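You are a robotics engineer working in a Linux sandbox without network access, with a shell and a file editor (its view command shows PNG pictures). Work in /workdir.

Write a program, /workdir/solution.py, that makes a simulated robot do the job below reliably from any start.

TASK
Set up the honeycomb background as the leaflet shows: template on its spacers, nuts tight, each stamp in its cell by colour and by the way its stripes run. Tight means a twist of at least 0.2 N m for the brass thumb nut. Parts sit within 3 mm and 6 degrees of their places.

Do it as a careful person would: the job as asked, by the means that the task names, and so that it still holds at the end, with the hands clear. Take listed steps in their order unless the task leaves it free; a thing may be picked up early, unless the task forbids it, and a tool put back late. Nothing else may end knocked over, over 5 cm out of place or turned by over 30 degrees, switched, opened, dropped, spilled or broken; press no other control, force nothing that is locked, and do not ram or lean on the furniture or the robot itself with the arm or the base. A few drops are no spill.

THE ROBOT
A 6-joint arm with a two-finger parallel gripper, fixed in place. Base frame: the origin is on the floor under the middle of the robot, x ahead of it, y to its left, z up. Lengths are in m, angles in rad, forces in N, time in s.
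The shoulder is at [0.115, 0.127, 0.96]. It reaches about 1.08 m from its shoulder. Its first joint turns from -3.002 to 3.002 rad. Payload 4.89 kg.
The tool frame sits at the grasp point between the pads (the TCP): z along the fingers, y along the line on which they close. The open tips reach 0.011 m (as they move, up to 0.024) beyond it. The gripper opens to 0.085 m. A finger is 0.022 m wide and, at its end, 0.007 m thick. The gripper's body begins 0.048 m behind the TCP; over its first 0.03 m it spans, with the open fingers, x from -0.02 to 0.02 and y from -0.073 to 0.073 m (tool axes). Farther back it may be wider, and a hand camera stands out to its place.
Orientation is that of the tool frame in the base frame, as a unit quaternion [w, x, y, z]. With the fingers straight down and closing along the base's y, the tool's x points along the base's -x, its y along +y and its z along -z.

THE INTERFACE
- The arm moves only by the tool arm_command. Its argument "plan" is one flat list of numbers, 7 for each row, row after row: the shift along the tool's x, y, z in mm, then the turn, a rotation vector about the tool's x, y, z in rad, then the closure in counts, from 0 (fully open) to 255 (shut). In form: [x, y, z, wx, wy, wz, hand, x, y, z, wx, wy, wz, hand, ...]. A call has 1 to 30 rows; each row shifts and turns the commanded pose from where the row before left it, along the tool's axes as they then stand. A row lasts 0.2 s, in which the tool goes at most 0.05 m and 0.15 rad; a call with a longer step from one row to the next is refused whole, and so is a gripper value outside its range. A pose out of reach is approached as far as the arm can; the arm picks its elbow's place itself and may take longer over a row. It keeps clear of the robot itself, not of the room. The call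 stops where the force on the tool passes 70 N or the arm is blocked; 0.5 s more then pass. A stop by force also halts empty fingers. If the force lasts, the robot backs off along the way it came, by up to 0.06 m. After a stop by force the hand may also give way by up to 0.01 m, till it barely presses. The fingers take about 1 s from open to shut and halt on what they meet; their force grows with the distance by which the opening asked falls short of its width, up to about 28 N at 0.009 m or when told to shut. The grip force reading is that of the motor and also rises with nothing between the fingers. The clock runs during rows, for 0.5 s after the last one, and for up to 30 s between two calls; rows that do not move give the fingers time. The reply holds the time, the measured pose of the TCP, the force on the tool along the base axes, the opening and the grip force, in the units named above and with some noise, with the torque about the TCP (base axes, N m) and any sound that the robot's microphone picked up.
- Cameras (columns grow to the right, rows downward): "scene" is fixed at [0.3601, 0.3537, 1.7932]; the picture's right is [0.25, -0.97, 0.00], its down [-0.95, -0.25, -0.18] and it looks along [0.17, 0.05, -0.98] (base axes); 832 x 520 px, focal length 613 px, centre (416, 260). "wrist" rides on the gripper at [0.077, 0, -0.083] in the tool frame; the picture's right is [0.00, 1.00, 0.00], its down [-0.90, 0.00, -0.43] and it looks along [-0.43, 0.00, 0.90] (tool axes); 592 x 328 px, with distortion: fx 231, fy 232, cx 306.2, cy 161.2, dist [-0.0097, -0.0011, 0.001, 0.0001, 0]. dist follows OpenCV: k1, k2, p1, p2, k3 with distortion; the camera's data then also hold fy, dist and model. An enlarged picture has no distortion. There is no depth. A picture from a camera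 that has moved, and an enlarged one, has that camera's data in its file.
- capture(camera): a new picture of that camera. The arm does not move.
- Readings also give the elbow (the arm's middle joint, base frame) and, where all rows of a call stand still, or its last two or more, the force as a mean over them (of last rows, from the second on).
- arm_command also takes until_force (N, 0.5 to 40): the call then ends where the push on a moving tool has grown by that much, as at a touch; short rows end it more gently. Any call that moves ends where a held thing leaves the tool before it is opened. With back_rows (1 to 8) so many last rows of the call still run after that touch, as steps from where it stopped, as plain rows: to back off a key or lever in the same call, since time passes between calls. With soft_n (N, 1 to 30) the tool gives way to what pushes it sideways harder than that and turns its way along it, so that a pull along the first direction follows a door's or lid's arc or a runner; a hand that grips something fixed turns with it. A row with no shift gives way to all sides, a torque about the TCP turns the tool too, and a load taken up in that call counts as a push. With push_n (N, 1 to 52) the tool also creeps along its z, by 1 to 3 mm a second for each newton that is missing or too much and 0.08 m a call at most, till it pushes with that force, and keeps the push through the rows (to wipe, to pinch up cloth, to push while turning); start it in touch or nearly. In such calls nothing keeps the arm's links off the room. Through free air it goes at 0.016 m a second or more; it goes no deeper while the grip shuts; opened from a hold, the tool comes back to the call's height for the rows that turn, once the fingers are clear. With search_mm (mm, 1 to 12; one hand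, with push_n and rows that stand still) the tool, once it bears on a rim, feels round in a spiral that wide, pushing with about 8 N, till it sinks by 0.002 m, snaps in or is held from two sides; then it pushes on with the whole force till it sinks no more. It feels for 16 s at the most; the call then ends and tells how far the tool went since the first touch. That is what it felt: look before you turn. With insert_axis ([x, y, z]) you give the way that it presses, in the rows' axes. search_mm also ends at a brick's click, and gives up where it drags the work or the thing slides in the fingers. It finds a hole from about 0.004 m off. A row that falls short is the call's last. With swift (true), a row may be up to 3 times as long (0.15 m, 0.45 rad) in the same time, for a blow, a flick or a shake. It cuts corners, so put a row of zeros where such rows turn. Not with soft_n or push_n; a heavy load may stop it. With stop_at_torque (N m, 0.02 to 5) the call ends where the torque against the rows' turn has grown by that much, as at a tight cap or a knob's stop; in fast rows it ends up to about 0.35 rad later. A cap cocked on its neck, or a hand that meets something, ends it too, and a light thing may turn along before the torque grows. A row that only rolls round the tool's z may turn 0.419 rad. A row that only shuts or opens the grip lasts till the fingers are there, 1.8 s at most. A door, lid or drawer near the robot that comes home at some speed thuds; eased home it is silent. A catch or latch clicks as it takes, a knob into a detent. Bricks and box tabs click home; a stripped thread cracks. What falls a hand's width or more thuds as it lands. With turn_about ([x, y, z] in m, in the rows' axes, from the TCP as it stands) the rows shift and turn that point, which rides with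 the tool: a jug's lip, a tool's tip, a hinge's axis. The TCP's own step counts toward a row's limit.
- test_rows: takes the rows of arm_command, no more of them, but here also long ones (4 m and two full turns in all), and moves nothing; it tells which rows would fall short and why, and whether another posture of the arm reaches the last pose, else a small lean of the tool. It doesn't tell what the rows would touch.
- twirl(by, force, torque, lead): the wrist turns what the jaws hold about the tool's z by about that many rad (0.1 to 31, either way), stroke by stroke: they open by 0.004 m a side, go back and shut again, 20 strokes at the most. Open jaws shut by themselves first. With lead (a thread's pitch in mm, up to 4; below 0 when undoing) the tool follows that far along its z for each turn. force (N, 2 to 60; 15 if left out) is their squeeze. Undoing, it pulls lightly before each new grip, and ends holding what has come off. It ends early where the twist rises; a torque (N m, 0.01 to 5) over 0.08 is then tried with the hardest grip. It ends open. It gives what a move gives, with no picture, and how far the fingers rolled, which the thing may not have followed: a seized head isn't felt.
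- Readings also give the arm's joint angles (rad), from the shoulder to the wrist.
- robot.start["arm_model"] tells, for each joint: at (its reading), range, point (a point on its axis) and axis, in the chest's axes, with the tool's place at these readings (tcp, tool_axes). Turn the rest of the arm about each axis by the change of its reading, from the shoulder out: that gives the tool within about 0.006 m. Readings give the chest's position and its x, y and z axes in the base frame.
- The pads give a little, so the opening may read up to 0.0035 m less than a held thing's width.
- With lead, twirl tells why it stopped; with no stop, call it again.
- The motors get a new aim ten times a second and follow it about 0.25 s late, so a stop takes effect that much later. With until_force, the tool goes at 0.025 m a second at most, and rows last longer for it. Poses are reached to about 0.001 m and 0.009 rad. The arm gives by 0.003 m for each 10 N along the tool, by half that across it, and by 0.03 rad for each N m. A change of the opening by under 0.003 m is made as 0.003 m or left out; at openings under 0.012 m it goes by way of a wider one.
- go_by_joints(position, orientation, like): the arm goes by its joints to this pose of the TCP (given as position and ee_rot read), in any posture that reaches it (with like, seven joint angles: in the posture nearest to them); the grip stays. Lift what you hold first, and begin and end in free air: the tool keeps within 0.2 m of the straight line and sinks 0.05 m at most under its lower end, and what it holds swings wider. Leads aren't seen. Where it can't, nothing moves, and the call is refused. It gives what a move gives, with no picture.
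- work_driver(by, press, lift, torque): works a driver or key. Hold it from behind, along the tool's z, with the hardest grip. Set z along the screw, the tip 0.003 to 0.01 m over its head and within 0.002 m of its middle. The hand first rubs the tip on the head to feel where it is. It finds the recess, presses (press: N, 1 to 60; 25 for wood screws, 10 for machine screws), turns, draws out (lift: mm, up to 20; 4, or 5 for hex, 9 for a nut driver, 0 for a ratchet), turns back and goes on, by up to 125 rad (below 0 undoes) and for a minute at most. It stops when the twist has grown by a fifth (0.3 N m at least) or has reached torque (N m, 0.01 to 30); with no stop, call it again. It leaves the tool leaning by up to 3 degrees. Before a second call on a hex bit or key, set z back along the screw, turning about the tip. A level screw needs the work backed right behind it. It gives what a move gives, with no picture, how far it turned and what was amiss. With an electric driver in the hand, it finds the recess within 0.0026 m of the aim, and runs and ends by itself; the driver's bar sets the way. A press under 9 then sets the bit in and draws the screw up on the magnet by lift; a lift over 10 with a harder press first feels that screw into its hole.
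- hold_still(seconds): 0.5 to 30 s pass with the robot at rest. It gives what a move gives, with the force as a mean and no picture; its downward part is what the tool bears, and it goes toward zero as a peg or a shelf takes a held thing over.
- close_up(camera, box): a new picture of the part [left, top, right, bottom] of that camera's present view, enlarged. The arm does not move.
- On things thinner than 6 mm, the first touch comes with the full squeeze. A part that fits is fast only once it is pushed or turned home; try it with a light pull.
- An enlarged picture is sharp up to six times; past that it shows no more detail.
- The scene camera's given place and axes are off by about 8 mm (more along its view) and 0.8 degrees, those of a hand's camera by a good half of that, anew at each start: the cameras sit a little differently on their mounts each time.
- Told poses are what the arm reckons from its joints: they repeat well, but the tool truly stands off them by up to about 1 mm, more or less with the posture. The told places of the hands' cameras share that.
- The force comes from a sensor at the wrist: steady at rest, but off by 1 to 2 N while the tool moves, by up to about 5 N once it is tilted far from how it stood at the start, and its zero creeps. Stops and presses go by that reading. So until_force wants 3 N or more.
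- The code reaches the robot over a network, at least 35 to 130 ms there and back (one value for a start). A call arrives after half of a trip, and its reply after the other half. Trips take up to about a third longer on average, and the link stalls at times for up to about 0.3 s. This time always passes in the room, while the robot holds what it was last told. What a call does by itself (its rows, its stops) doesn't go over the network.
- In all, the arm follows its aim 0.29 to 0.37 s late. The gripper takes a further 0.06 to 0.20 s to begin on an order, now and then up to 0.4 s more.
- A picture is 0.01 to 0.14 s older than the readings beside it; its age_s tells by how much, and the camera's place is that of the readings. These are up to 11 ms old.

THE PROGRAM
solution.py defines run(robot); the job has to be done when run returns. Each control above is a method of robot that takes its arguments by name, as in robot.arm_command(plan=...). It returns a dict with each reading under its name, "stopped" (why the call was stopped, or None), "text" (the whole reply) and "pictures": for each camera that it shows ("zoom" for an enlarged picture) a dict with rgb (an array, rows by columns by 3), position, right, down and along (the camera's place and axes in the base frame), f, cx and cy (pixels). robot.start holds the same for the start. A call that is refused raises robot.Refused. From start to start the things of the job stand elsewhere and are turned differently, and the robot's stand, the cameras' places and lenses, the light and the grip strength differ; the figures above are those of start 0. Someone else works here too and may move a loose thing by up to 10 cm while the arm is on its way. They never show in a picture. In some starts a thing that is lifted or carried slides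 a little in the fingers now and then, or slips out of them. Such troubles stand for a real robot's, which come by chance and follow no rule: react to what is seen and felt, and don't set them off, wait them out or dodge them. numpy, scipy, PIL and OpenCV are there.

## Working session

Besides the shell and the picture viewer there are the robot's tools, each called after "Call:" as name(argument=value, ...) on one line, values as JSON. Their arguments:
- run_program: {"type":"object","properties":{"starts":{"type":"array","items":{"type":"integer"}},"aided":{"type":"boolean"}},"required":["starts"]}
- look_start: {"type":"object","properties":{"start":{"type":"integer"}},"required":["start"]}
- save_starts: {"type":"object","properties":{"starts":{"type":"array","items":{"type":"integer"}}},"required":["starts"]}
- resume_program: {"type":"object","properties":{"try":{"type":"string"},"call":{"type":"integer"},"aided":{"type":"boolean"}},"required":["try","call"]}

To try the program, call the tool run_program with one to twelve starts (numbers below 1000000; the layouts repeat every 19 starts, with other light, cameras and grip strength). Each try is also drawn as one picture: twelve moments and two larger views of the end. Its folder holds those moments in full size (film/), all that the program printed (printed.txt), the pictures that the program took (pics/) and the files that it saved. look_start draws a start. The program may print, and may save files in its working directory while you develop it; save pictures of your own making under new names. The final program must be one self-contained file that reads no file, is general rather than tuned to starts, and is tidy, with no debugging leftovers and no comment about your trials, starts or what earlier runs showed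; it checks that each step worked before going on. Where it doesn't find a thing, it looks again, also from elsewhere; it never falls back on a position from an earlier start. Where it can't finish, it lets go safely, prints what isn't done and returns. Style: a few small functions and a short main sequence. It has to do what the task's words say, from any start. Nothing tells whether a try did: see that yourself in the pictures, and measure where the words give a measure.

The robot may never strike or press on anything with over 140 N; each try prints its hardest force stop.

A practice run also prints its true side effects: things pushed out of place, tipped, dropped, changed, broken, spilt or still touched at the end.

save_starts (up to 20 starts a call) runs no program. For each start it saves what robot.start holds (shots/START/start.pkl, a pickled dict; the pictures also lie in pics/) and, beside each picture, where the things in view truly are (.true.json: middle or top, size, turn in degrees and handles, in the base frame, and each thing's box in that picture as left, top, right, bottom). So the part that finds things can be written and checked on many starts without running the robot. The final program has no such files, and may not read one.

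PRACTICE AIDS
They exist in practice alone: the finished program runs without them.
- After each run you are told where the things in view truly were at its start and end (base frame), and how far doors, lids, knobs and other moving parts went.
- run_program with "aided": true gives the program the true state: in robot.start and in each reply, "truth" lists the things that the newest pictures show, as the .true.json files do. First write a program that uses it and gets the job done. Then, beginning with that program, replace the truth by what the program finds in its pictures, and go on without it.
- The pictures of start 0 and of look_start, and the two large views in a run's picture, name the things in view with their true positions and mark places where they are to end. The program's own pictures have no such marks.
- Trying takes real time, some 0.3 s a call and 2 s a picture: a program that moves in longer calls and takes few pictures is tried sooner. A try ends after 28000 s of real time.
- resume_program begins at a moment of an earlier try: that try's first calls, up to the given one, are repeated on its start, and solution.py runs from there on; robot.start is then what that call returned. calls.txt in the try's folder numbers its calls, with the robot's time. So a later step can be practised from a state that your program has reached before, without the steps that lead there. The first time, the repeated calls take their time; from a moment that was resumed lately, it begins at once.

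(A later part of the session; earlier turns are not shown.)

```bash
cd /workdir && cat src/f.py src/g.py dev/shim.py dev/nonuts.py dev/off.py dev/show.py
```

```text
# ---------------------------------------------------------------- handling parts

def hand_points(shape):
    """Points on the hand: its fingers, open and shut on the shape, its body and its camera."""
    half, tip, points = shape.width / 2, tip_reach(shape.width), []
    for back, out, side in product((0, .015, .03, .05), (.001, .008, .015), (1, -1)):
        points += [(x, side * (half + out + back * out * 35), tip - back)
                   for x in np.linspace(-.011, .011, 3 if back else 7)]
    points += product((-.022, .022), np.linspace(-.06, .06, 7), [-.048])
    points += product((.06, .1), (-.04, -.015, .015, .04), (-.06, -.1))
    return np.vstack([points] + [flat(ring(12, .042), z) for z in (-.08, -.11, -.14)])


def all_points(shape, held):
    return np.vstack([hand_points(shape), apply(held, shape.edges[:, 0])])


def lean_of(pose):
    """How far a tool leans about its closing line; its camera hangs low at angles below zero."""
    return np.arctan2(pose[2, 0], -pose[2, 2])


def strain(arm, tool, points, relief):
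    """How awkward a pose of the hand is: leaning, turned, or close to other things."""
    lean = lean_of(tool)
    if not (-.63 < lean < 1.07 and abs(tool[2, 1]) < .6 and arm.reaches(tool) and arm.reaches(at_height(tool, .1))):
        return np.inf
    crowded = np.mean(clearances(relief, apply(tool, points)) < 0)
    turn = abs(np.arctan2(-tool[1, 1], -tool[0, 1]))
    return max(lean, -1.6 * lean) ** 2 + 3 * tool[2, 1] ** 2 + .1 * turn + 4 * crowded ** .7


def plan_grasp(arm, shape, pose, relief, whim):
    """The best pose of the tool on a part, and the part's pose in the tool; a whim varies the choice."""
    ways = [pose, pose @ frame((0, 0, .0102), (np.pi, 0, 0))] if shape is SPACER else [pose]
    spins, points, plans = range(0, 360, 180 if shape is TEMPLATE else 15), hand_points(shape), []
    for way, spin, lean in product(ways, np.radians(spins), np.radians(range(-180, 180, 5))):
        level = 0 if shape is TEMPLATE else np.arctan2(-way[2, 0], way[2, 1])
        tool = (way @ frame((0, 0, shape.grasp), (0, 0, level + spin)) @ DOWN @ pitched(lean)
                @ frame((0, 0, shape.depth - tip_reach(shape.width))))
        lift = max(0, .0015 - clearances(arm.relief, apply(tool, points)).min())
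        if lift * -tool[2, 2] < shape.depth and lift < .01:
            tool = raised(tool, lift)
            detour = 1.5 * abs(lean) if abs(lean) < SLIGHT else 1.5 + 4 * max(0, lean - 1.05, -.61 - lean) ** 2
            cost = strain(arm, tool, points, relief) + detour + 100 * lift + whim * CHANCE.random()
            plans.append((cost, tool, inv(tool) @ way))
    cost, tool, held = min(plans, key=lambda plan: plan[0], default=(np.inf, None, None))
    if cost == np.inf:
        raise Missed
    return tool, held


def holds(arm, shape):
    return arm.closure == 255 and abs(arm.opening - shape.width) < .0035


def pick(arm, shape, tool, held):
    """Grips a part, after a last look that it still lies where it was seen."""
    pose = tool @ held
    arm.travel(tool @ frame((0, 0, -.05)))
    again, share = fit([arm.look(pose[:3, 3], .04 + shape.size * .7)], shape, pose)
    arm.near = pose[:3, 3]
    if share < .35 or norm((inv(pose) @ again)[:3, 3]) > .004:
        raise Missed
    arm.open_to(shape.width + .016)
    arm.move(tool, step=.005, until_force=6)
    if norm((inv(tool) @ arm.pose)[:3, 3]) > .003:
        raise Missed
    arm.open_to(0)
    if not holds(arm, shape):
        raise Missed


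def carry(arm, shape, held, relief, *goals):
    """Brings the held part through the goals, low over the table and rising over what stands on the way."""
    way, points, tops = [arm.pose], all_points(shape, held), maximum_filter(relief, 9)
    for start, end in pairwise(way + [goal @ inv(held) for goal in goals]):
        count = int(max(norm((end - start)[:3, 3]) / .02, norm(turn_of(inv(start) @ end)) / .12)) + 1
        way += [between(start, end, (i + 1) / count) for i in range(count)]
    heights = maximum_filter1d([pose[2, 3] + .008 - clearances(tops, apply(pose, points)).min() for pose in way], 5)
    lifted = [at_height(pose, height) for pose, height in zip(way, heights)]
    for poses in (lifted[:1], lifted[1:], way[-1:]):
        arm.move(*poses, step=.025)
        if not holds(arm, shape):
            arm.near = arm.pose[:3, 3]
            raise Missed


def let_go(arm):
    """Opens the fingers a little and draws them back."""
    if arm.closure == 255:
        arm.open_to(arm.opening + .01)
    arm.move(arm.pose @ frame((0, 0, -.03)), step=.01)


def set_down(arm, shape, held, relief):
    """Stands the held part on a bare piece of the mat, as upright as the hand can turn it."""
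    room = cv2.distanceTransform(np.uint8(relief == BOARD_MIDDLE[2]), cv2.DIST_L2, 3) * .002
    worth = np.minimum(room, .035 + shape.size / 2) - .05 * norm(FIELD - arm.pose[:3, 3], axis=2)
    spot, points = FIELD.reshape(-1, 3)[worth.argmax()], all_points(shape, held)
    tools = [frame(spot - apply(turn, held[:3, 3])) @ turn
             for turn in (spun(spin) @ DOWN @ pitched(lean)
                          for spin in np.arange(-2, 2.1, .25) for lean in np.radians(range(-35, 61, 5)))]
    tools = [raised(tool, .003 - clearances(arm.relief, apply(tool, points)).min()) for tool in tools]
    tool = min(tools, key=lambda tool: strain(arm, tool, hand_points(shape), relief) + 4 * tilt_of(tool @ held)
               + 50 * (tool @ held)[2, 3])
    carry(arm, shape, held, relief, raised(tool, .01) @ held)
    arm.move(raised(tool, -.004), step=.004, until_force=4)
    arm.near = spot
    let_go(arm)


def measure_grip(arm, shape, held):
    """The part's pose in the tool as the hand camera sees it; it may have slid there."""
    pose = arm.pose @ held
    view = arm.look(apply(pose, (0, 0, shape.heart)), .03 + shape.size * .7)
    pose, share = best_pose([view], shape, pose, tumbled=False)
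    if share < .35:
        raise Missed
    return inv(arm.pose) @ pose


def lower(arm, shape, held, seat):
    """Lowers the part from just above its seat, feeling for the way in. True once it is well in."""
    def height():
        return (arm.pose @ held)[2, 3]

    arm.move(seat @ inv(held), step=.004, until_force=5)
    if height() > shape.entry - .003 and holds(arm, shape):
        arm.send([[0] * 6] * 2, push_n=6, search_mm=3, insert_axis=(-arm.pose[2, :3]).tolist())
    for _ in range(3):
        if shape is not NUT and seat[2, 3] + .002 < height() < shape.entry - .002:
            arm.move(raised(arm.pose, seat[2, 3] - height()), step=.004, until_force=7)
    return height() < shape.entry - .003


def insert(arm, shape, held, relief, seat, folds):
    """Takes the held part to its seat and lets go of it there; small parts go round the cells."""
    seat = min((seat @ spun(2 * np.pi * i / folds) for i in range(folds)),
               key=lambda pose: strain(arm, pose @ inv(held), hand_points(shape), arm.relief))
    above = at_height(seat, shape.entry + .012)
    carry(arm, shape, held, relief, *[frame((0, -.12, 0)) @ above] * (shape in (SPACER, NUT)), above)
    arm.near = seat[:3, 3]
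    for _ in range(3):
        held = measure_grip(arm, shape, held)
        arm.move(at_height(seat, shape.entry + .006) @ inv(held), step=.005, until_force=6)
        if lower(arm, shape, held, seat) or not holds(arm, shape):
            return let_go(arm)
        arm.move(raised(arm.pose, .012), step=.005)
    raise Missed


def seated(arm, shape, colour, seat):
    """The part's pose if close views show it in its seat, else None."""
    views = stereo(arm, shape, apply(seat, (0, 0, shape.heart)))
    pose, share = fit(views, shape, seat)
    off = inv(seat) @ pose
    if shape is STAMP:
        shown, heading = label_of(views, pose)
        if shown != colour or colour == 'teal' and heading:
            return None
    return pose if share > .4 and norm(off[:3, 3]) < .0025 and tilt_of(off) < .07 else None


def tighten(arm, seat):
    """Turns the nut down its stud until the twist is well over what is asked. True if it got so far."""
    tool = frame(seat[:3, 3] + (0, 0, .004 + NUT.grasp - NUT.depth + tip_reach(NUT.width))) @ DOWN
    arm.open_to(NUT.width + .012)
    arm.move(raised(tool, .025))
    for _ in range(7):
        arm.move(tool, step=.005, until_force=6)
        arm.reply = arm.robot.twirl(by=20, torque=.35, lead=1.25)
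        tight = 'torque' in str(arm.reply['stopped'])
        if tight:
            break
    let_go(arm)
    return tight


def attempt(arm, shape, colour, seat, whim):
    """One go at finding a part and seating it. One that lies too askew for that is only stood up."""
    pose, views = find(arm, shape, colour)
    relief = relief_around(arm, views, shape, pose)
    tool, held = plan_grasp(arm, shape, pose, relief, whim)
    arm.source = pose[:3, 3]
    try:
        pick(arm, shape, tool, held)
        if tilt_of(DOWN @ held) < SLIGHT:
            insert(arm, shape, held, relief, seat, 2 if colour == 'teal' else shape.folds)
    finally:
        if holds(arm, shape):
            set_down(arm, shape, held, relief)
            raise Missed
    return seated(arm, shape, colour, seat) if shape is not NUT or tighten(arm, seat) else None


def install(arm, shape, colour, seat):
    """Seats a part, beginning again after any mishap. Returns its pose in the seat."""
    for count in range(16):
        try:
            pose = attempt(arm, shape, colour, seat, .05 * count)
        except Missed:
            let_go(arm)
            continue
        if pose is not None:
            for corners, _, top, *_ in shape.bodies or [(TEMPLATE_OUTLINE, 0, .006)]:
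                arm.note(apply(pose, flat(corners * 1.05, 0))[:, :2], seat[2, 3] + top + .002)
            arm.near = arm.source
            return pose
    raise Unfinished(f'the {colour} {shape.name} does not go into its place')


# ---------------------------------------------------------------- the job

def set_up(arm, to_do):
    locate_board(arm)
    locate_paper(arm)
    arm.note(rectangle(BOARD) + BOARD_MIDDLE[:2], BOARD_MIDDLE[2])
    arm.note(rectangle(PLATFORM), 0)
    for x in STUDS:
        arm.note(ring(12, .0045, (x, 0)), STUD_HEIGHT + .001)
    labels = read_leaflet(arm)
    for x in STUDS:
        install(arm, SPACER, 'white', frame((x, 0, 0)))
    to_do.remove('spacers')
    template = install(arm, TEMPLATE, 'pink', frame((0, 0, .01)))
    to_do.remove('template')
    for x in STUDS:
        install(arm, NUT, 'gold', frame((x, 0, .018)))
    to_do.remove('nuts')
    middle = frame(template[:3, 3] * (1, 1, 0), turn_of(template) * (0, 0, 1))
    for cell, (colour, heading) in zip(CELLS, labels):
        install(arm, STAMP, colour, middle @ frame((*cell, 0)) @ spun(heading))
    to_do.remove('stamps')


def run(robot):
    arm, to_do = Arm(robot), ['spacers', 'template', 'nuts', 'stamps']
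    try:
        set_up(arm, to_do)
    except (Unfinished, robot.Refused) as reason:
        print(f'Not done: {", ".join(to_do)} ({reason}).')
    arm.move(at_height(arm.pose, .2))


# ---- dev shim
import pickle, time, traceback
np.set_printoptions(precision=1, suppress=True, linewidth=200)
REC = []
_f = None
ARM = [None]
def log(*a):
    global _f
    if _f is None: _f = open('log.txt', 'w')
    print(f"[{ARM[0].reply['clock']:6.1f}]" if ARM[0] else '', *a, file=_f, flush=True)
def six(T): return np.r_[T[:3, 3], turn_of(T)] * 1000
def things(r, name=''): return [t for t in r.get('truth', []) if name in t['name']]
_View_init = View.__init__
def _vi(self, picture, pose, blocks=()):
    _View_init(self, picture, pose, blocks); self.raw = picture
View.__init__ = _vi
def pack(v): return dict(pic={k: x for k, x in v.raw.items() if k != 'rgb'}, png=cv2.imencode('.png', v.raw['rgb'])[1], pose=v.pose.copy(), blocks=v.blocks)
_ainit = Arm.__init__
def _ai(self, robot):
    ARM[0] = self; _ainit(self, robot)
Arm.__init__ = _ai
_send = Arm.send
def send(self, rows, **o):
    before = self.origin @ self.pose; ok = _send(self, rows, **o); r = self.reply
    REC.append(dict(tag='send', rows=np.array(rows, float), o=o, before=before, after=self.origin @ self.pose, stopped=r['stopped'], text=r['text'] if not ok else '', who=traceback.extract_stack()[-3].name, clock=r['clock']))
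    extra = [l for l in r['text'].split('\n') if not l.startswith(('clock','position','ee_rot','contact_f','wrist_t','grip_w','finger_f','joint','elbow','chest','truth','mean f'))]
    if not ok or extra or 'search_mm' in o: log('     send', len(rows), {k: v for k, v in o.items() if k != 'insert_axis'}, 'at', self.pose[:3, 3] * 1000, six(inv(DOWN) @ self.pose)[3:].round(), 'F', r['contact_force'], 'w', r['grip_width'], (r['stopped'] or '')[:70], [e[:150] for e in extra if not e.startswith('stopped')])
    return ok
Arm.send = send
_look = Arm.look
NL = [0]
def look(self, *a, **k):
    v = _look(self, *a, **k); v.n = NL[0]; NL[0] += 1
    REC.append(dict(tag='look', n=v.n, view=pack(v), who=traceback.extract_stack()[-2].name, clock=self.reply['clock'], tool=self.pose, opening=self.opening)); return v
Arm.look = look
def wrap(name, show, before=None):
    f = globals()[name]
    def g(*a, **k):
        if before: log(name, '>', before(*a, **k))
        try: r = f(*a, **k)
        except Missed:
            log('  MISSED in', name, 'line', traceback.extract_tb(sys.exc_info()[2])[-1].lineno, 'w', ARM[0].opening); raise
        if show: log('  ' + name, show(r, *a, **k))
        return r
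    globals()[name] = g
import sys
_fit = fit
def fit(views, shape, pose, *a):
    r = _fit(views, shape, pose, *a); who = sys._getframe(1).f_code.co_name
    if who != 'best_pose':
        log('   fit', who, [v.n for v in views], round(r[1], 2), 'off', six(inv(pose) @ r[0]), 'at', r[0][:3, 3] * 1000); REC.append(dict(tag='fit', who=who, ns=[v.n for v in views], shape=shape.name, start=pose, pose=r[0], share=r[1]))
    return r
def _bp(r, views, shape, start, tumbled):
    REC.append(dict(tag='fit', who='best', ns=[v.n for v in views], shape=shape.name, start=start, pose=r[0], share=r[1]))
    return f"{[v.n for v in views]} {r[1]:.2f} at {r[0][:3, 3] * 1000} tilt {np.degrees(tilt_of(r[0])):.1f}" + ('' if tumbled else f" off {six(inv(start) @ r[0])}")
wrap('best_pose', _bp)
wrap('calibrate', lambda r, v: f"{six(r[0])} {six(r[1])} {r[2]:.2f}")
wrap('read_leaflet', lambda r, a: [(c, round(np.degrees(h))) for c, h in r])
wrap('survey', lambda r, arm, x, spin=0: (r.n, x, spin))
wrap('plan_grasp', lambda r, *a: f"tool {r[0][:3, 3] * 1000} {six(inv(DOWN) @ r[0])[3:].round()} held {r[1][:3, 3] * 1000} lean {np.degrees(tilt_of(DOWN @ r[1])):.0f}")
wrap('pick', lambda r, arm, shape, tool, held: f"w {arm.opening} err {six(inv(tool) @ arm.pose)}")
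wrap('lower', lambda r, arm, shape, held, seat: f"{r} foot {(arm.pose @ held)[:3, 3] * 1000 - seat[:3, 3] * 1000}")
wrap('seated', lambda r, *a: r is not None)
for _n in ('carry', 'measure_grip', 'insert'): wrap(_n, None)
wrap('set_down', lambda r, arm, *a: f"near {arm.near * 1000}")
wrap('install', None, lambda arm, shape, colour, seat: f"===== {colour} {shape.name} {seat[:3, 3] * 1000}")
class Spy:
    def __init__(self, robot): self._r = robot
    def __getattr__(self, k): return getattr(self._r, k)
    def twirl(self, **k):
        r = self._r.twirl(**k); log('     twirl', k, r['stopped'], r['contact_force'], r['wrist_torque'], r['position'], r['grip_width'], [l[:200] for l in r['text'].split('\n') if 'roll' in l or 'sound' in l]); return r
_run = run
def run(robot):
    try: _run(Spy(robot))
    except Exception: log(traceback.format_exc()); raise
    finally:
        a = ARM[0]; log('end')
        REC.append(dict(tag='state', origin=a.origin, camera_error=a.camera_error, mount=a.mount, things=things(robot.start)))
        pickle.dump(REC, open('rec.pkl', 'wb'))
_install = install
def install(arm, shape, colour, seat):
    if shape is NUT: return
    if shape is STAMP and len(arm.blocks) > 12: return
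    return _install(arm, shape, colour, seat)
import sys,pickle,glob,types,importlib.util
sys.path.insert(0,'/workdir/dev')
from mont import mont
exec(''.join(open(f).read() for f in sorted(glob.glob('/workdir/src/*.py'))))
np.set_printoptions(precision=2,suppress=True,linewidth=170)
def six(T): return np.r_[T[:3, 3], turn_of(T)] * 1000
def rgb(p): return cv2.imdecode(p['png'],1)
def unpack(p):
    v=View(dict(p['pic'],rgb=rgb(p)),p['pose'],[fixblock(b) for b in p['blocks']]); v.raw=rgb(p); return v
def load(d): return pickle.load(open(d+'/rec.pkl','rb'))
def proj(v,P):
    s=apply(inv(v.pose),P); return s[...,:2]/s[...,2:]*v.focal+v.centre
def draw(v,shape,T,crop=None):
    im=v.raw.copy(); P,N,d,c=match(v,shape,T,.0006)
    for u,dd,cc in zip(proj(v,apply(T,P)),d,c):
        good=cc*np.exp(-(dd/.0004)**2)>.5
        cv2.circle(im,tuple(np.round(u*16).astype(int).tolist()),16,(0,0,255) if good else (255,0,0),-1,cv2.LINE_AA,4)
    if crop: im=im[:,296-crop:296+crop]
    return im

def fixblock(b):
    return np.vstack([b,-b[2]-(0,0,0,.12)]) if len(b)==5 else b
KIND={'honeycomb template':('pink',TEMPLATE),'white spacer':('white',SPACER),'brass thumb nut':('gold',NUT),'gold hexagon stamp':('gold',STAMP),'copper hexagon stamp':('copper',STAMP),'striped hexagon stamp':('teal',STAMP)}

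def fake(origin=np.eye(4)):
    a=Arm.__new__(Arm); a.origin=origin; a.relief=TABLE_HEIGHT + 4 * np.maximum(FIELD[..., 1] - .14, 0); a.blocks=[]; a.near=np.zeros(3)
    a.note(rectangle(BOARD) + BOARD_MIDDLE[:2], BOARD_MIDDLE[2]); a.note(rectangle(PLATFORM), 0)
    for x in STUDS: a.note(ring(12, .0045, (x, 0)), STUD_HEIGHT + .001)
    return a
FAKE=fake()
SH={s.name:s for s in (SPACER,NUT,STAMP,TEMPLATE)}
def overlay(v,S,T,k=2,half=None):
    im=cv2.resize(v.raw,None,fx=k,fy=k,interpolation=cv2.INTER_CUBIC); P,N,dd,cc=match(v,S,T,.0006)
    for u,a,b in zip(proj(v,apply(T,P)),dd,cc): cv2.circle(im,tuple(((u+.5)*k).astype(int).tolist()),1,(0,0,255) if b*np.exp(-(a/.0004)**2)>.5 else (255,0,0),-1)
    if half:
        c=(proj(v,apply(T,(0,0,S.heart)))*k).astype(int); im=np.pad(im,((2000,2000),(2000,2000),(0,0)))[2000+c[1]-half:2000+c[1]+half,2000+c[0]-half:2000+c[0]+half]
    return im
exec(open('/workdir/dev/off.py').read())
R=load(sys.argv[1]); L={r['n']:r for r in R if r['tag']=='look'}; ims=[];lab=[]
F={}
for r in R:
    if r['tag']=='fit':
        for n in r['ns']: F[n]=r
k=float(sys.argv[4]) if len(sys.argv)>4 else 1
for n in eval(sys.argv[2]):
    v=unpack(L[n]['view']); im=v.raw
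    if n in F and len(sys.argv)<=5: im=overlay(v,SH[F[n]['shape']],F[n]['pose'],1)
    ims.append(im); lab.append(f"{n} {L[n]['who']} {L[n]['clock']}"+(f" {F[n]['share']:.2f}" if n in F else ''))
mont(ims,'/tmp/m.png',int(sys.argv[3]) if len(sys.argv)>3 else 2,lab,k)
```

```bash
cd /workdir; ls runs; ls runs/016_start7 runs/016_start3; cat runs/016_start7/log.txt | head -150
```

```text
002_start1
003_start0
005_start0
006_start19
006_start2
007_start2
008_start2
008_start21
009_start2
011_start107
011_start98
012_start114
012_start117
012_start118
012_start120
012_start122
012_start123
012_start124
012_start125
012_start126
012_start127
012_start128
012_start131
013_start117
014_start114
014_start118
014_start124
014_start125
014_start126
014_start127
014_start131
015_start2
016_start3
016_start7
runs/016_start3:
calls.txt
film
film.png
log.txt
pics
printed.txt
rec.pkl
solution.py

runs/016_start7:
calls.txt
film
film.png
log.txt
pics
printed.txt
rec.pkl
solution.py
[  22.8]   calibrate [-3.4  1.5  1.7  2.6  2.3 -3. ] [ 2.8  1.  -0.5  0.   0.   2.4] 0.98
[  24.9]   read_leaflet [('gold', 0), ('copper', 0), ('teal', 60), ('copper', 0), ('gold', 0), ('gold', -60), ('copper', -60), ('teal', 0), ('copper', -60), ('gold', -60)]
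[  24.9] install > ===== white spacer [-100.    0.    0.]
[  28.5]   survey (11, 0, 0)
[  34.6]   best_pose [12, 13] 0.91 at [-230.1 -142.3  -10.2] tilt 0.4
[  34.6]   plan_grasp tool [-230.2 -142.4   15.1] [  6.  -4. -92.] held [ 0.  -0.  25.3] lean 0
[  38.5]    fit pick [14] 0.93 off [ 0.3 -0.3  0.5 -2.7  7.   3.7] at [-230.2 -142.7   -9.7]
[  44.8]   pick w 0.0196 err [ 0.3  0.  -0.3  1.2 -3.5 -2.4]
[  48.9]   best_pose [15] 0.75 at [-100.     0.1   41.9] tilt 0.7 off [-0.3  0.3 -1.3 -5.5 10.  89.6]
[  53.4]   lower True foot [ 0.1  0.3 -0. ]
[  60.7]    fit seated [16, 17] 0.61 off [-0.1  0.7 -0.3 21.1  1.  21. ] at [-100.1    0.7   -0.3]
[  60.7]   seated True
[  60.7] install > ===== white spacer [100.   0.   0.]
[  65.3]   survey (18, -0.28, 0)
[  70.5]   best_pose [19, 20] 0.88 at [-289.2 -194.4  -10.5] tilt 0.5
[  70.5]   plan_grasp tool [-289.4 -194.3   14.8] [   9.    2. -131.] held [-0.   0.  25.3] lean 0
[  74.5]    fit pick [21] 0.92 off [ 0.6  0.1  0.7 -5.2 10.  -5.8] at [-289.  -194.9   -9.8]
[  80.9]   pick w 0.02 err [-0.3 -0.2 -0.1 -3.2  4.9  6.2]
[  86.5]   best_pose [22] 0.76 at [99.2  1.3 43.9] tilt 1.0 off [  0.1  -0.1  -0.6 -10.1  17.6  22. ]
[  91.2]   lower True foot [ 0.3  0.2 -0.2]
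[  98.5]    fit seated [23, 24] 0.66 off [ 0.5  0.2 -0.1 18.4 -1.8  5.6] at [100.5   0.2  -0.1]
[  98.5]   seated True
[  98.5] install > ===== pink template [ 0.  0. 10.]
[ 103.8]   survey (25, -0.28, 0)
[ 109.2]   best_pose [26, 27] 0.60 at [-265.1   -0.7   -1.6] tilt 0.5
[ 109.2]   plan_grasp tool [-265.1   -0.8   19.4] [-1. -8. -0.] held [ 0.  -0.  20.9] lean 0
[ 113.2]    fit pick [28] 0.7 off [-0.2  0.2  0.1  1.8  1.  -0.5] at [-265.    -0.9   -1.5]
[ 119.5]   pick w 0.0068 err [-0.2  0.3  0.2 -2.4  4.6 -0.9]
[ 124.4]   best_pose [29] 0.71 at [ 0.3 -0.4 44.1] tilt 0.6 off [-0.2  0.2 -0.  -9.2  0.6 -0.7]
[ 128.8]      send 8 {'until_force': 5} at [ 0.1  0.1 32.2] [-1. 13.  1.] F [0.0, 0.2, -0.1] w 0.0064 stopped in row 8: the force on the tool changed by as much as was aske []
[ 128.8]   lower True foot [ 0.3 -0.4  1.2]
[ 136.1]    fit seated [30, 31] 0.51 off [ 0.2 -0.   0.7  6.2  0.8  0.6] at [ 0.2 -0.  10.7]
[ 136.1]   seated True
[ 136.1] install > ===== gold thumb nut [-100.    0.   18.]
[ 141.1]   survey (32, -0.28, 0)
[ 146.3]   best_pose [33, 34] 0.75 at [-174.3 -176.4  -10.1] tilt 0.8
[ 146.3]   plan_grasp tool [-174.  -176.7   18.3] [-11. -10. -42.] held [-0.   0.  28.4] lean 0
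[ 150.2]    fit pick [35] 0.77 off [ 0.3  0.3  0.3  8.5 -1.8 41.5] at [-174.3 -176.8   -9.8]
[ 156.2]   pick w 0.0268 err [ 0.  -0.5  0.4  2.8  2.7  1.6]
[ 160.2]   best_pose [36] 0.82 at [-100.6    0.4   43.7] tilt 0.6 off [  0.4   0.3  -0.1   4.5   3.8 -27.5]
[ 163.6]      send 6 {'until_force': 5} at [-99.9   0.1  54.4] [ -6.  -0. -91.] F [0.4, 0.6, 0.9] w 0.026 stopped in row 5: the force on the tool changed by as much as was aske []
[ 163.6]   lower True foot [-0.1 -0.3  7.9]
[ 170.7]      twirl {'by': 20, 'torque': 0.35, 'lead': 1.25} None [-0.1, 0.3, 0.4] [-0.04, -0.03, 0.01] [0.6051, 0.605, 0.8098] 0.0404 ['fingers rolled: 18.5']
[ 236.0]      twirl {'by': 20, 'torque': 0.35, 'lead': 1.25} None [0.3, 0.7, 0.1] [-0.09, 0.05, 0.02] [0.605, 0.6044, 0.8071] 0.0396 ['fingers rolled: 15.708']
[ 299.2]      twirl {'by': 20, 'torque': 0.35, 'lead': 1.25} None [0.1, 0.5, 0.3] [-0.08, 0.0, 0.01] [0.605, 0.6046, 0.8064] 0.04 ['fingers rolled: 7.749']
[ 360.5]      twirl {'by': 20, 'torque': 0.35, 'lead': 1.25} the twist at the wrist rose to the torque asked for [0.0, 0.4, 0.3] [-0.07, -0.02, 0.04] [0.6053, 0.604, 0.8056] 0.0408 ['fingers rolled: 4.136']
[ 407.9]    fit seated [37, 38] 0.77 off [ -0.3   0.1  -0.6  19.6  10.3 -55.7] at [-100.3    0.1   17.4]
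[ 407.9]   seated True
[ 407.9] install > ===== gold thumb nut [100.   0.  18.]
[ 411.6]   survey (39, -0.14, 0)
[ 416.8]   best_pose [40, 41] 0.67 at [-104.1 -206.2  -10.7] tilt 0.1
[ 416.8]   plan_grasp tool [-104.1 -206.3   17.7] [ -1.  -1. 431.] held [ 0.   0.  28.4] lean 0
[ 420.9]    fit pick [42] 0.77 off [ 0.5  0.3  0.9  2.1 -6.5 13.7] at [-104.2 -206.8   -9.9]
[ 427.4]   pick w 0.0272 err [-0.4  0.3 -0.   1.6  0.9 -1.5]
[ 432.4]   best_pose [43] 0.81 at [100.9  -2.1  44.3] tilt 0.7 off [  1.    0.2   0.9  -5.8   5.1 -80.3]
[ 435.9]      send 6 {'until_force': 5} at [99.7  0.9 53.7] [  3.   8. -12.] F [0.8, 0.0, 0.6] w 0.0272 stopped in row 5: the force on the tool changed by as much as was aske []
[ 435.9]   lower True foot [-0.2 -0.3  8.2]
[ 443.0]      twirl {'by': 20, 'torque': 0.35, 'lead': 1.25} None [-0.1, 0.4, 0.0] [-0.04, -0.03, 0.0] [0.7465, 0.463, 0.8107] 0.0412 ['fingers rolled: 18.675']
[ 508.9]      twirl {'by': 20, 'torque': 0.35, 'lead': 1.25} None [0.2, 0.1, 0.1] [-0.04, 0.02, 0.0] [0.7462, 0.4631, 0.8084] 0.0412 ['fingers rolled: 15.708']
[ 572.4]      twirl {'by': 20, 'torque': 0.35, 'lead': 1.25} the twist at the wrist rose to the torque asked for [0.2, 0.1, 0.1] [-0.02, 0.0, -0.02] [0.7465, 0.463, 0.8082] 0.0404 ['fingers rolled: 6.877']
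[ 626.2]    fit seated [44, 45] 0.78 off [  0.1   0.   -0.2   9.7   0.2 -34.2] at [100.1   0.   17.8]
[ 626.2]   seated True
[ 630.4]    fit seated [46, 47] 0.62 off [-0.  -0.2  0.8  4.2  1.3  0.4] at [-0.  -0.2 10.8]
[ 630.4]   seated True
[ 630.4] install > ===== gold stamp [-40.1  34.4   0. ]
[ 634.5]   survey (48, -0.14, 0)
[ 637.3]   survey (49, 0, 0)
[ 641.5]   best_pose [50, 51] 0.65 at [163.3 -10.9 -11.1] tilt 0.3
[ 641.5]   plan_grasp tool [163.1 -11.2  42.9] [  2.  -4. -26.] held [ 0.  0. 54.] lean 0
[ 645.1]    fit pick [52] 0.82 off [ 0.3  0.5  0.7  1.3 -1.2 13.1] at [163.2 -11.5 -10.4]
[ 651.0]   pick w 0.0148 err [-0.3  0.5  0.9 -2.  -2.   0.6]
[ 655.5]   best_pose [53] 0.81 at [-40.6  33.2  31.4] tilt 0.5 off [ 0.2  0.8  1.   7.6  1.  12.9]
[ 659.4]   lower True foot [-0.5  0.2  1.1]
[ 666.8]    fit seated [54, 55] 0.48 off [ -0.5   1.   -0.6  13.6   4.5 -13.7] at [-40.5  35.4  -0.6]
[ 666.8]   seated True
[ 666.8] install > ===== copper stamp [-0.1 34.4  0. ]
[ 671.0]   survey (56, 0.14, 0)
[ 675.2]   best_pose [57, 58] 0.69 at [190.2  59.7 -10.6] tilt 0.3
[ 675.2]   plan_grasp tool [190.2  58.3  43.3] [  2. -91. 129.] held [ 3.5 -0.  53.8] lean 5
[ 678.4]    fit pick [59] 0.82 off [-0.   0.1  0.2  2.  -1.1 -3.9] at [190.2  59.8 -10.4]
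[ 684.8]   pick w 0.0148 err [ 0.3  0.3  0.4  4.   2.2 -0.3]
[ 689.1]   best_pose [60] 0.79 at [-0.7 34.7 30.5] tilt 0.5 off [ 0.1  0.2  0.6 -4.1  1.3 -8.2]
[ 693.2]   lower True foot [ 0.4 -0.3  0.3]
[ 701.4]    fit seated [61, 62] 0.6 off [ 0.2  0.6 -0.8 14.   3.2  1.4] at [ 0.1 35.  -0.8]
[ 701.4]   seated True
[ 701.4] install > ===== teal stamp [39.9 34.4  0. ]
[ 706.1]   survey (63, 0.14, 0)
[ 711.0]   best_pose [64, 65] 0.66 at [265.3 -80.  -11.1] tilt 0.1
[ 711.0]   plan_grasp tool [265.3 -80.1  42.9] [ 1. -2. 14.] held [ 0.  0. 54.] lean 0
[ 714.8]    fit pick [66] 0.89 off [-0.   0.4  0.7 -2.7 -0.9  1. ] at [265.3 -80.5 -10.4]
[ 721.1]   pick w 0.0148 err [ 0.3  0.1 -0.1 -2.1  4.1 -0. ]
[ 726.4]   best_pose [67] 0.85 at [39.9 34.7 30.4] tilt 0.5 off [-0.3  0.5  0.2  0.1  6.9 -4. ]
[ 730.6]   lower True foot [-0.2 -0.4  0.4]
[ 738.3]    fit seated [68, 69] 0.53 off [-0.1  0.4 -0.3 -5.7 -1.1 -8.2] at [39.6 34.6 -0.3]
[ 738.3]   seated True
[ 738.3] install > ===== copper stamp [-60.   -0.3   0. ]
[ 742.6]   survey (70, 0.28, 0)
[ 746.6]   best_pose [71, 72] 0.70 at [286.3  -7.1 -10.9] tilt 0.2
[ 746.6]   plan_grasp tool [286.5  -7.2  43.1] [ -3.  -2. -56.] held [ 0. -0. 54.] lean 0
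[ 750.3]    fit pick [73] 0.78 off [ 0.1  0.2  0.4  0.8  4.9 -5.7] at [286.4  -7.3 -10.5]
[ 756.8]   pick w 0.0148 err [-0.1 -0.4 -0.5  0.9  0.8  0.5]
[ 762.3]   best_pose [74] 0.74 at [-60.4  -1.3  29.3] tilt 0.5 off [ 0.5  0.  -0.3 -4.6  0.3 -3.1]
[ 766.5]   lower True foot [0.  0.1 0.3]
[ 773.6]    fit seated [75, 76] 0.57 off [-0.   1.  -0.  17.   5.6 10.6] at [-60.1   0.7  -0. ]
[ 773.6]   seated True
[ 773.6] install > ===== gold stamp [-20.   -0.2   0. ]
[ 778.2]   survey (77, 0.28, 0)
[ 782.4]   best_pose [78, 79] 0.64 at [203.2 -84.2 -10.9] tilt 0.1
[ 782.4]   plan_grasp tool [203.1 -84.2  43.1] [   1.    0. -107.] held [ 0.  0. 54.] lean 0
[ 786.0]    fit pick [80] 0.8 off [ 0.2  0.2  0.9 -4.   4.7 -4.2] at [203.2 -84.5 -10. ]
[ 792.1]   pick w 0.0148 err [0.1 0.1 0.4 2.4 5.9 1.8]
[ 796.6]   best_pose [81] 0.82 at [-20.7  -0.   29.7] tilt 0.4 off [-0.  -0.3 -0.1 -2.8 -2.1  8.2]
[ 800.6]   lower True foot [-0.1  0.1 -0.2]
[ 807.3]    fit seated [82, 83] 0.58 off [  0.    0.5   0.2  18.2   5.7 -32.7] at [-20.    0.2   0.2]
[ 807.3]   seated True
[ 807.3] install > ===== gold stamp [20.  -0.2  0. ]
[ 811.2]   survey (84, 0.14, 0)
[ 814.1]   survey (85, 0.28, 0)
[ 820.1]   best_pose [86, 87] 0.66 at [265.2  59.6 -10.4] tilt 0.1
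[ 820.1]   plan_grasp tool [265.2  57.1  43.4] [  -1. -175.    6.] held [ 6.9  0.  53.4] lean 10
[ 823.6]    fit pick [88] 0.7 off [ 0.1 -0.1  0.3  1.7  0.7 -3. ] at [265.2  59.4 -10. ]
[ 829.8]   pick w 0.0148 err [-0.3 -0.6 -0.2  2.9  0.7 -6.2]
[ 834.5]   best_pose [89] 0.81 at [18.9  0.2 31.1] tilt 0.8 off [  0.9  -0.3  -0.3  -7.   -3.6 -14.7]
[ 838.5]   lower True foot [0.6 0.4 0.4]
[ 845.6]    fit seated [90, 91] 0.56 off [ -1.1   0.2   0.2   1.1  13.4 -18.1] at [19.6  0.9  0.2]
[ 845.6]   seated True
[ 845.6] install > ===== copper stamp [60.  -0.2  0. ]
[ 849.8]   survey (92, 0.28, 0)
[ 853.8]   best_pose [93, 94] 0.69 at [340.2 -10.1 -10.9] tilt 0.1
[ 853.8]   plan_grasp tool [340.4 -11.3  43.1] [  -6.  -86. -112.] held [ 3.5  0.  53.8] lean 5
[ 857.7]    fit pick [95] 0.84 off [ 0.3  0.4  0.6 -3.3  3.  -7.2] at [340.2 -10.6 -10.3]
[ 863.8]   pick w 0.0148 err [ 1.2  0.1 -0.5 -1.8  5.2  0.8]
[ 868.7]   best_pose [96] 0.67 at [59.9  1.  29.9] tilt 0.7 off [-1.1 -0.7  0.4 -9.1  6.9  0.5]
[ 872.9]   lower True foot [0.4 0.6 0.5]
[ 879.6]    fit seated [97, 98] 0.62 off [-1.   0.7 -0.2  0.2 12.5 -3.3] at [60.   1.  -0.2]
[ 879.6]   seated True
[ 879.6] install > ===== teal stamp [-40.  -34.9   0. ]
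[ 884.2]   survey (99, 0.4, 0)
[ 889.4]   best_pose [100, 101] 0.74 at [340.1  59.9 -10.5] tilt 0.2
[ 889.4]   plan_grasp tool [339.6  56.   42.9] [  17. -266.  124.] held [10.4 -0.  52.6] lean 15
[ 893.5]    fit pick [102] 0.76 off [-0.3  0.8  0.4  8.6 -1.3  1.1] at [340.4  59.1 -10.2]
[ 899.4]   pick w 0.0148 err [ 0.2  0.2  0.6 -1.2 -1.6  3. ]
[ 903.2]      send 13 {} at [144.5   8.  112.3] [  14. -266.  127.] F [0.3, 0.4, 0.3] w 0.0 stopped in row 6: the held thing left the tool; the commanded pose is  []
[ 903.2]   MISSED in carry line 704 w 0.0
[ 903.2]   MISSED in insert line 704 w 0.0
[ 909.7]   survey (103, 0.14, 0)
[ 915.2]   best_pose [104, 105] 0.72 at [238.7  36.8 -10.9] tilt 0.1
[ 915.2]   plan_grasp tool [237.8  35.9  43. ] [ 34. -83. 742.] held [ 3.5  0.  53.8] lean 5
[ 920.4]    fit pick [106] 0.87 off [ 0.1  0.2  0.3 -2.5 -2.1 -0.5] at [238.6  36.6 -10.6]
[ 926.8]   pick w 0.0148 err [ 0.6  0.7 -0.4 -1.1 -2.1  2.6]
```

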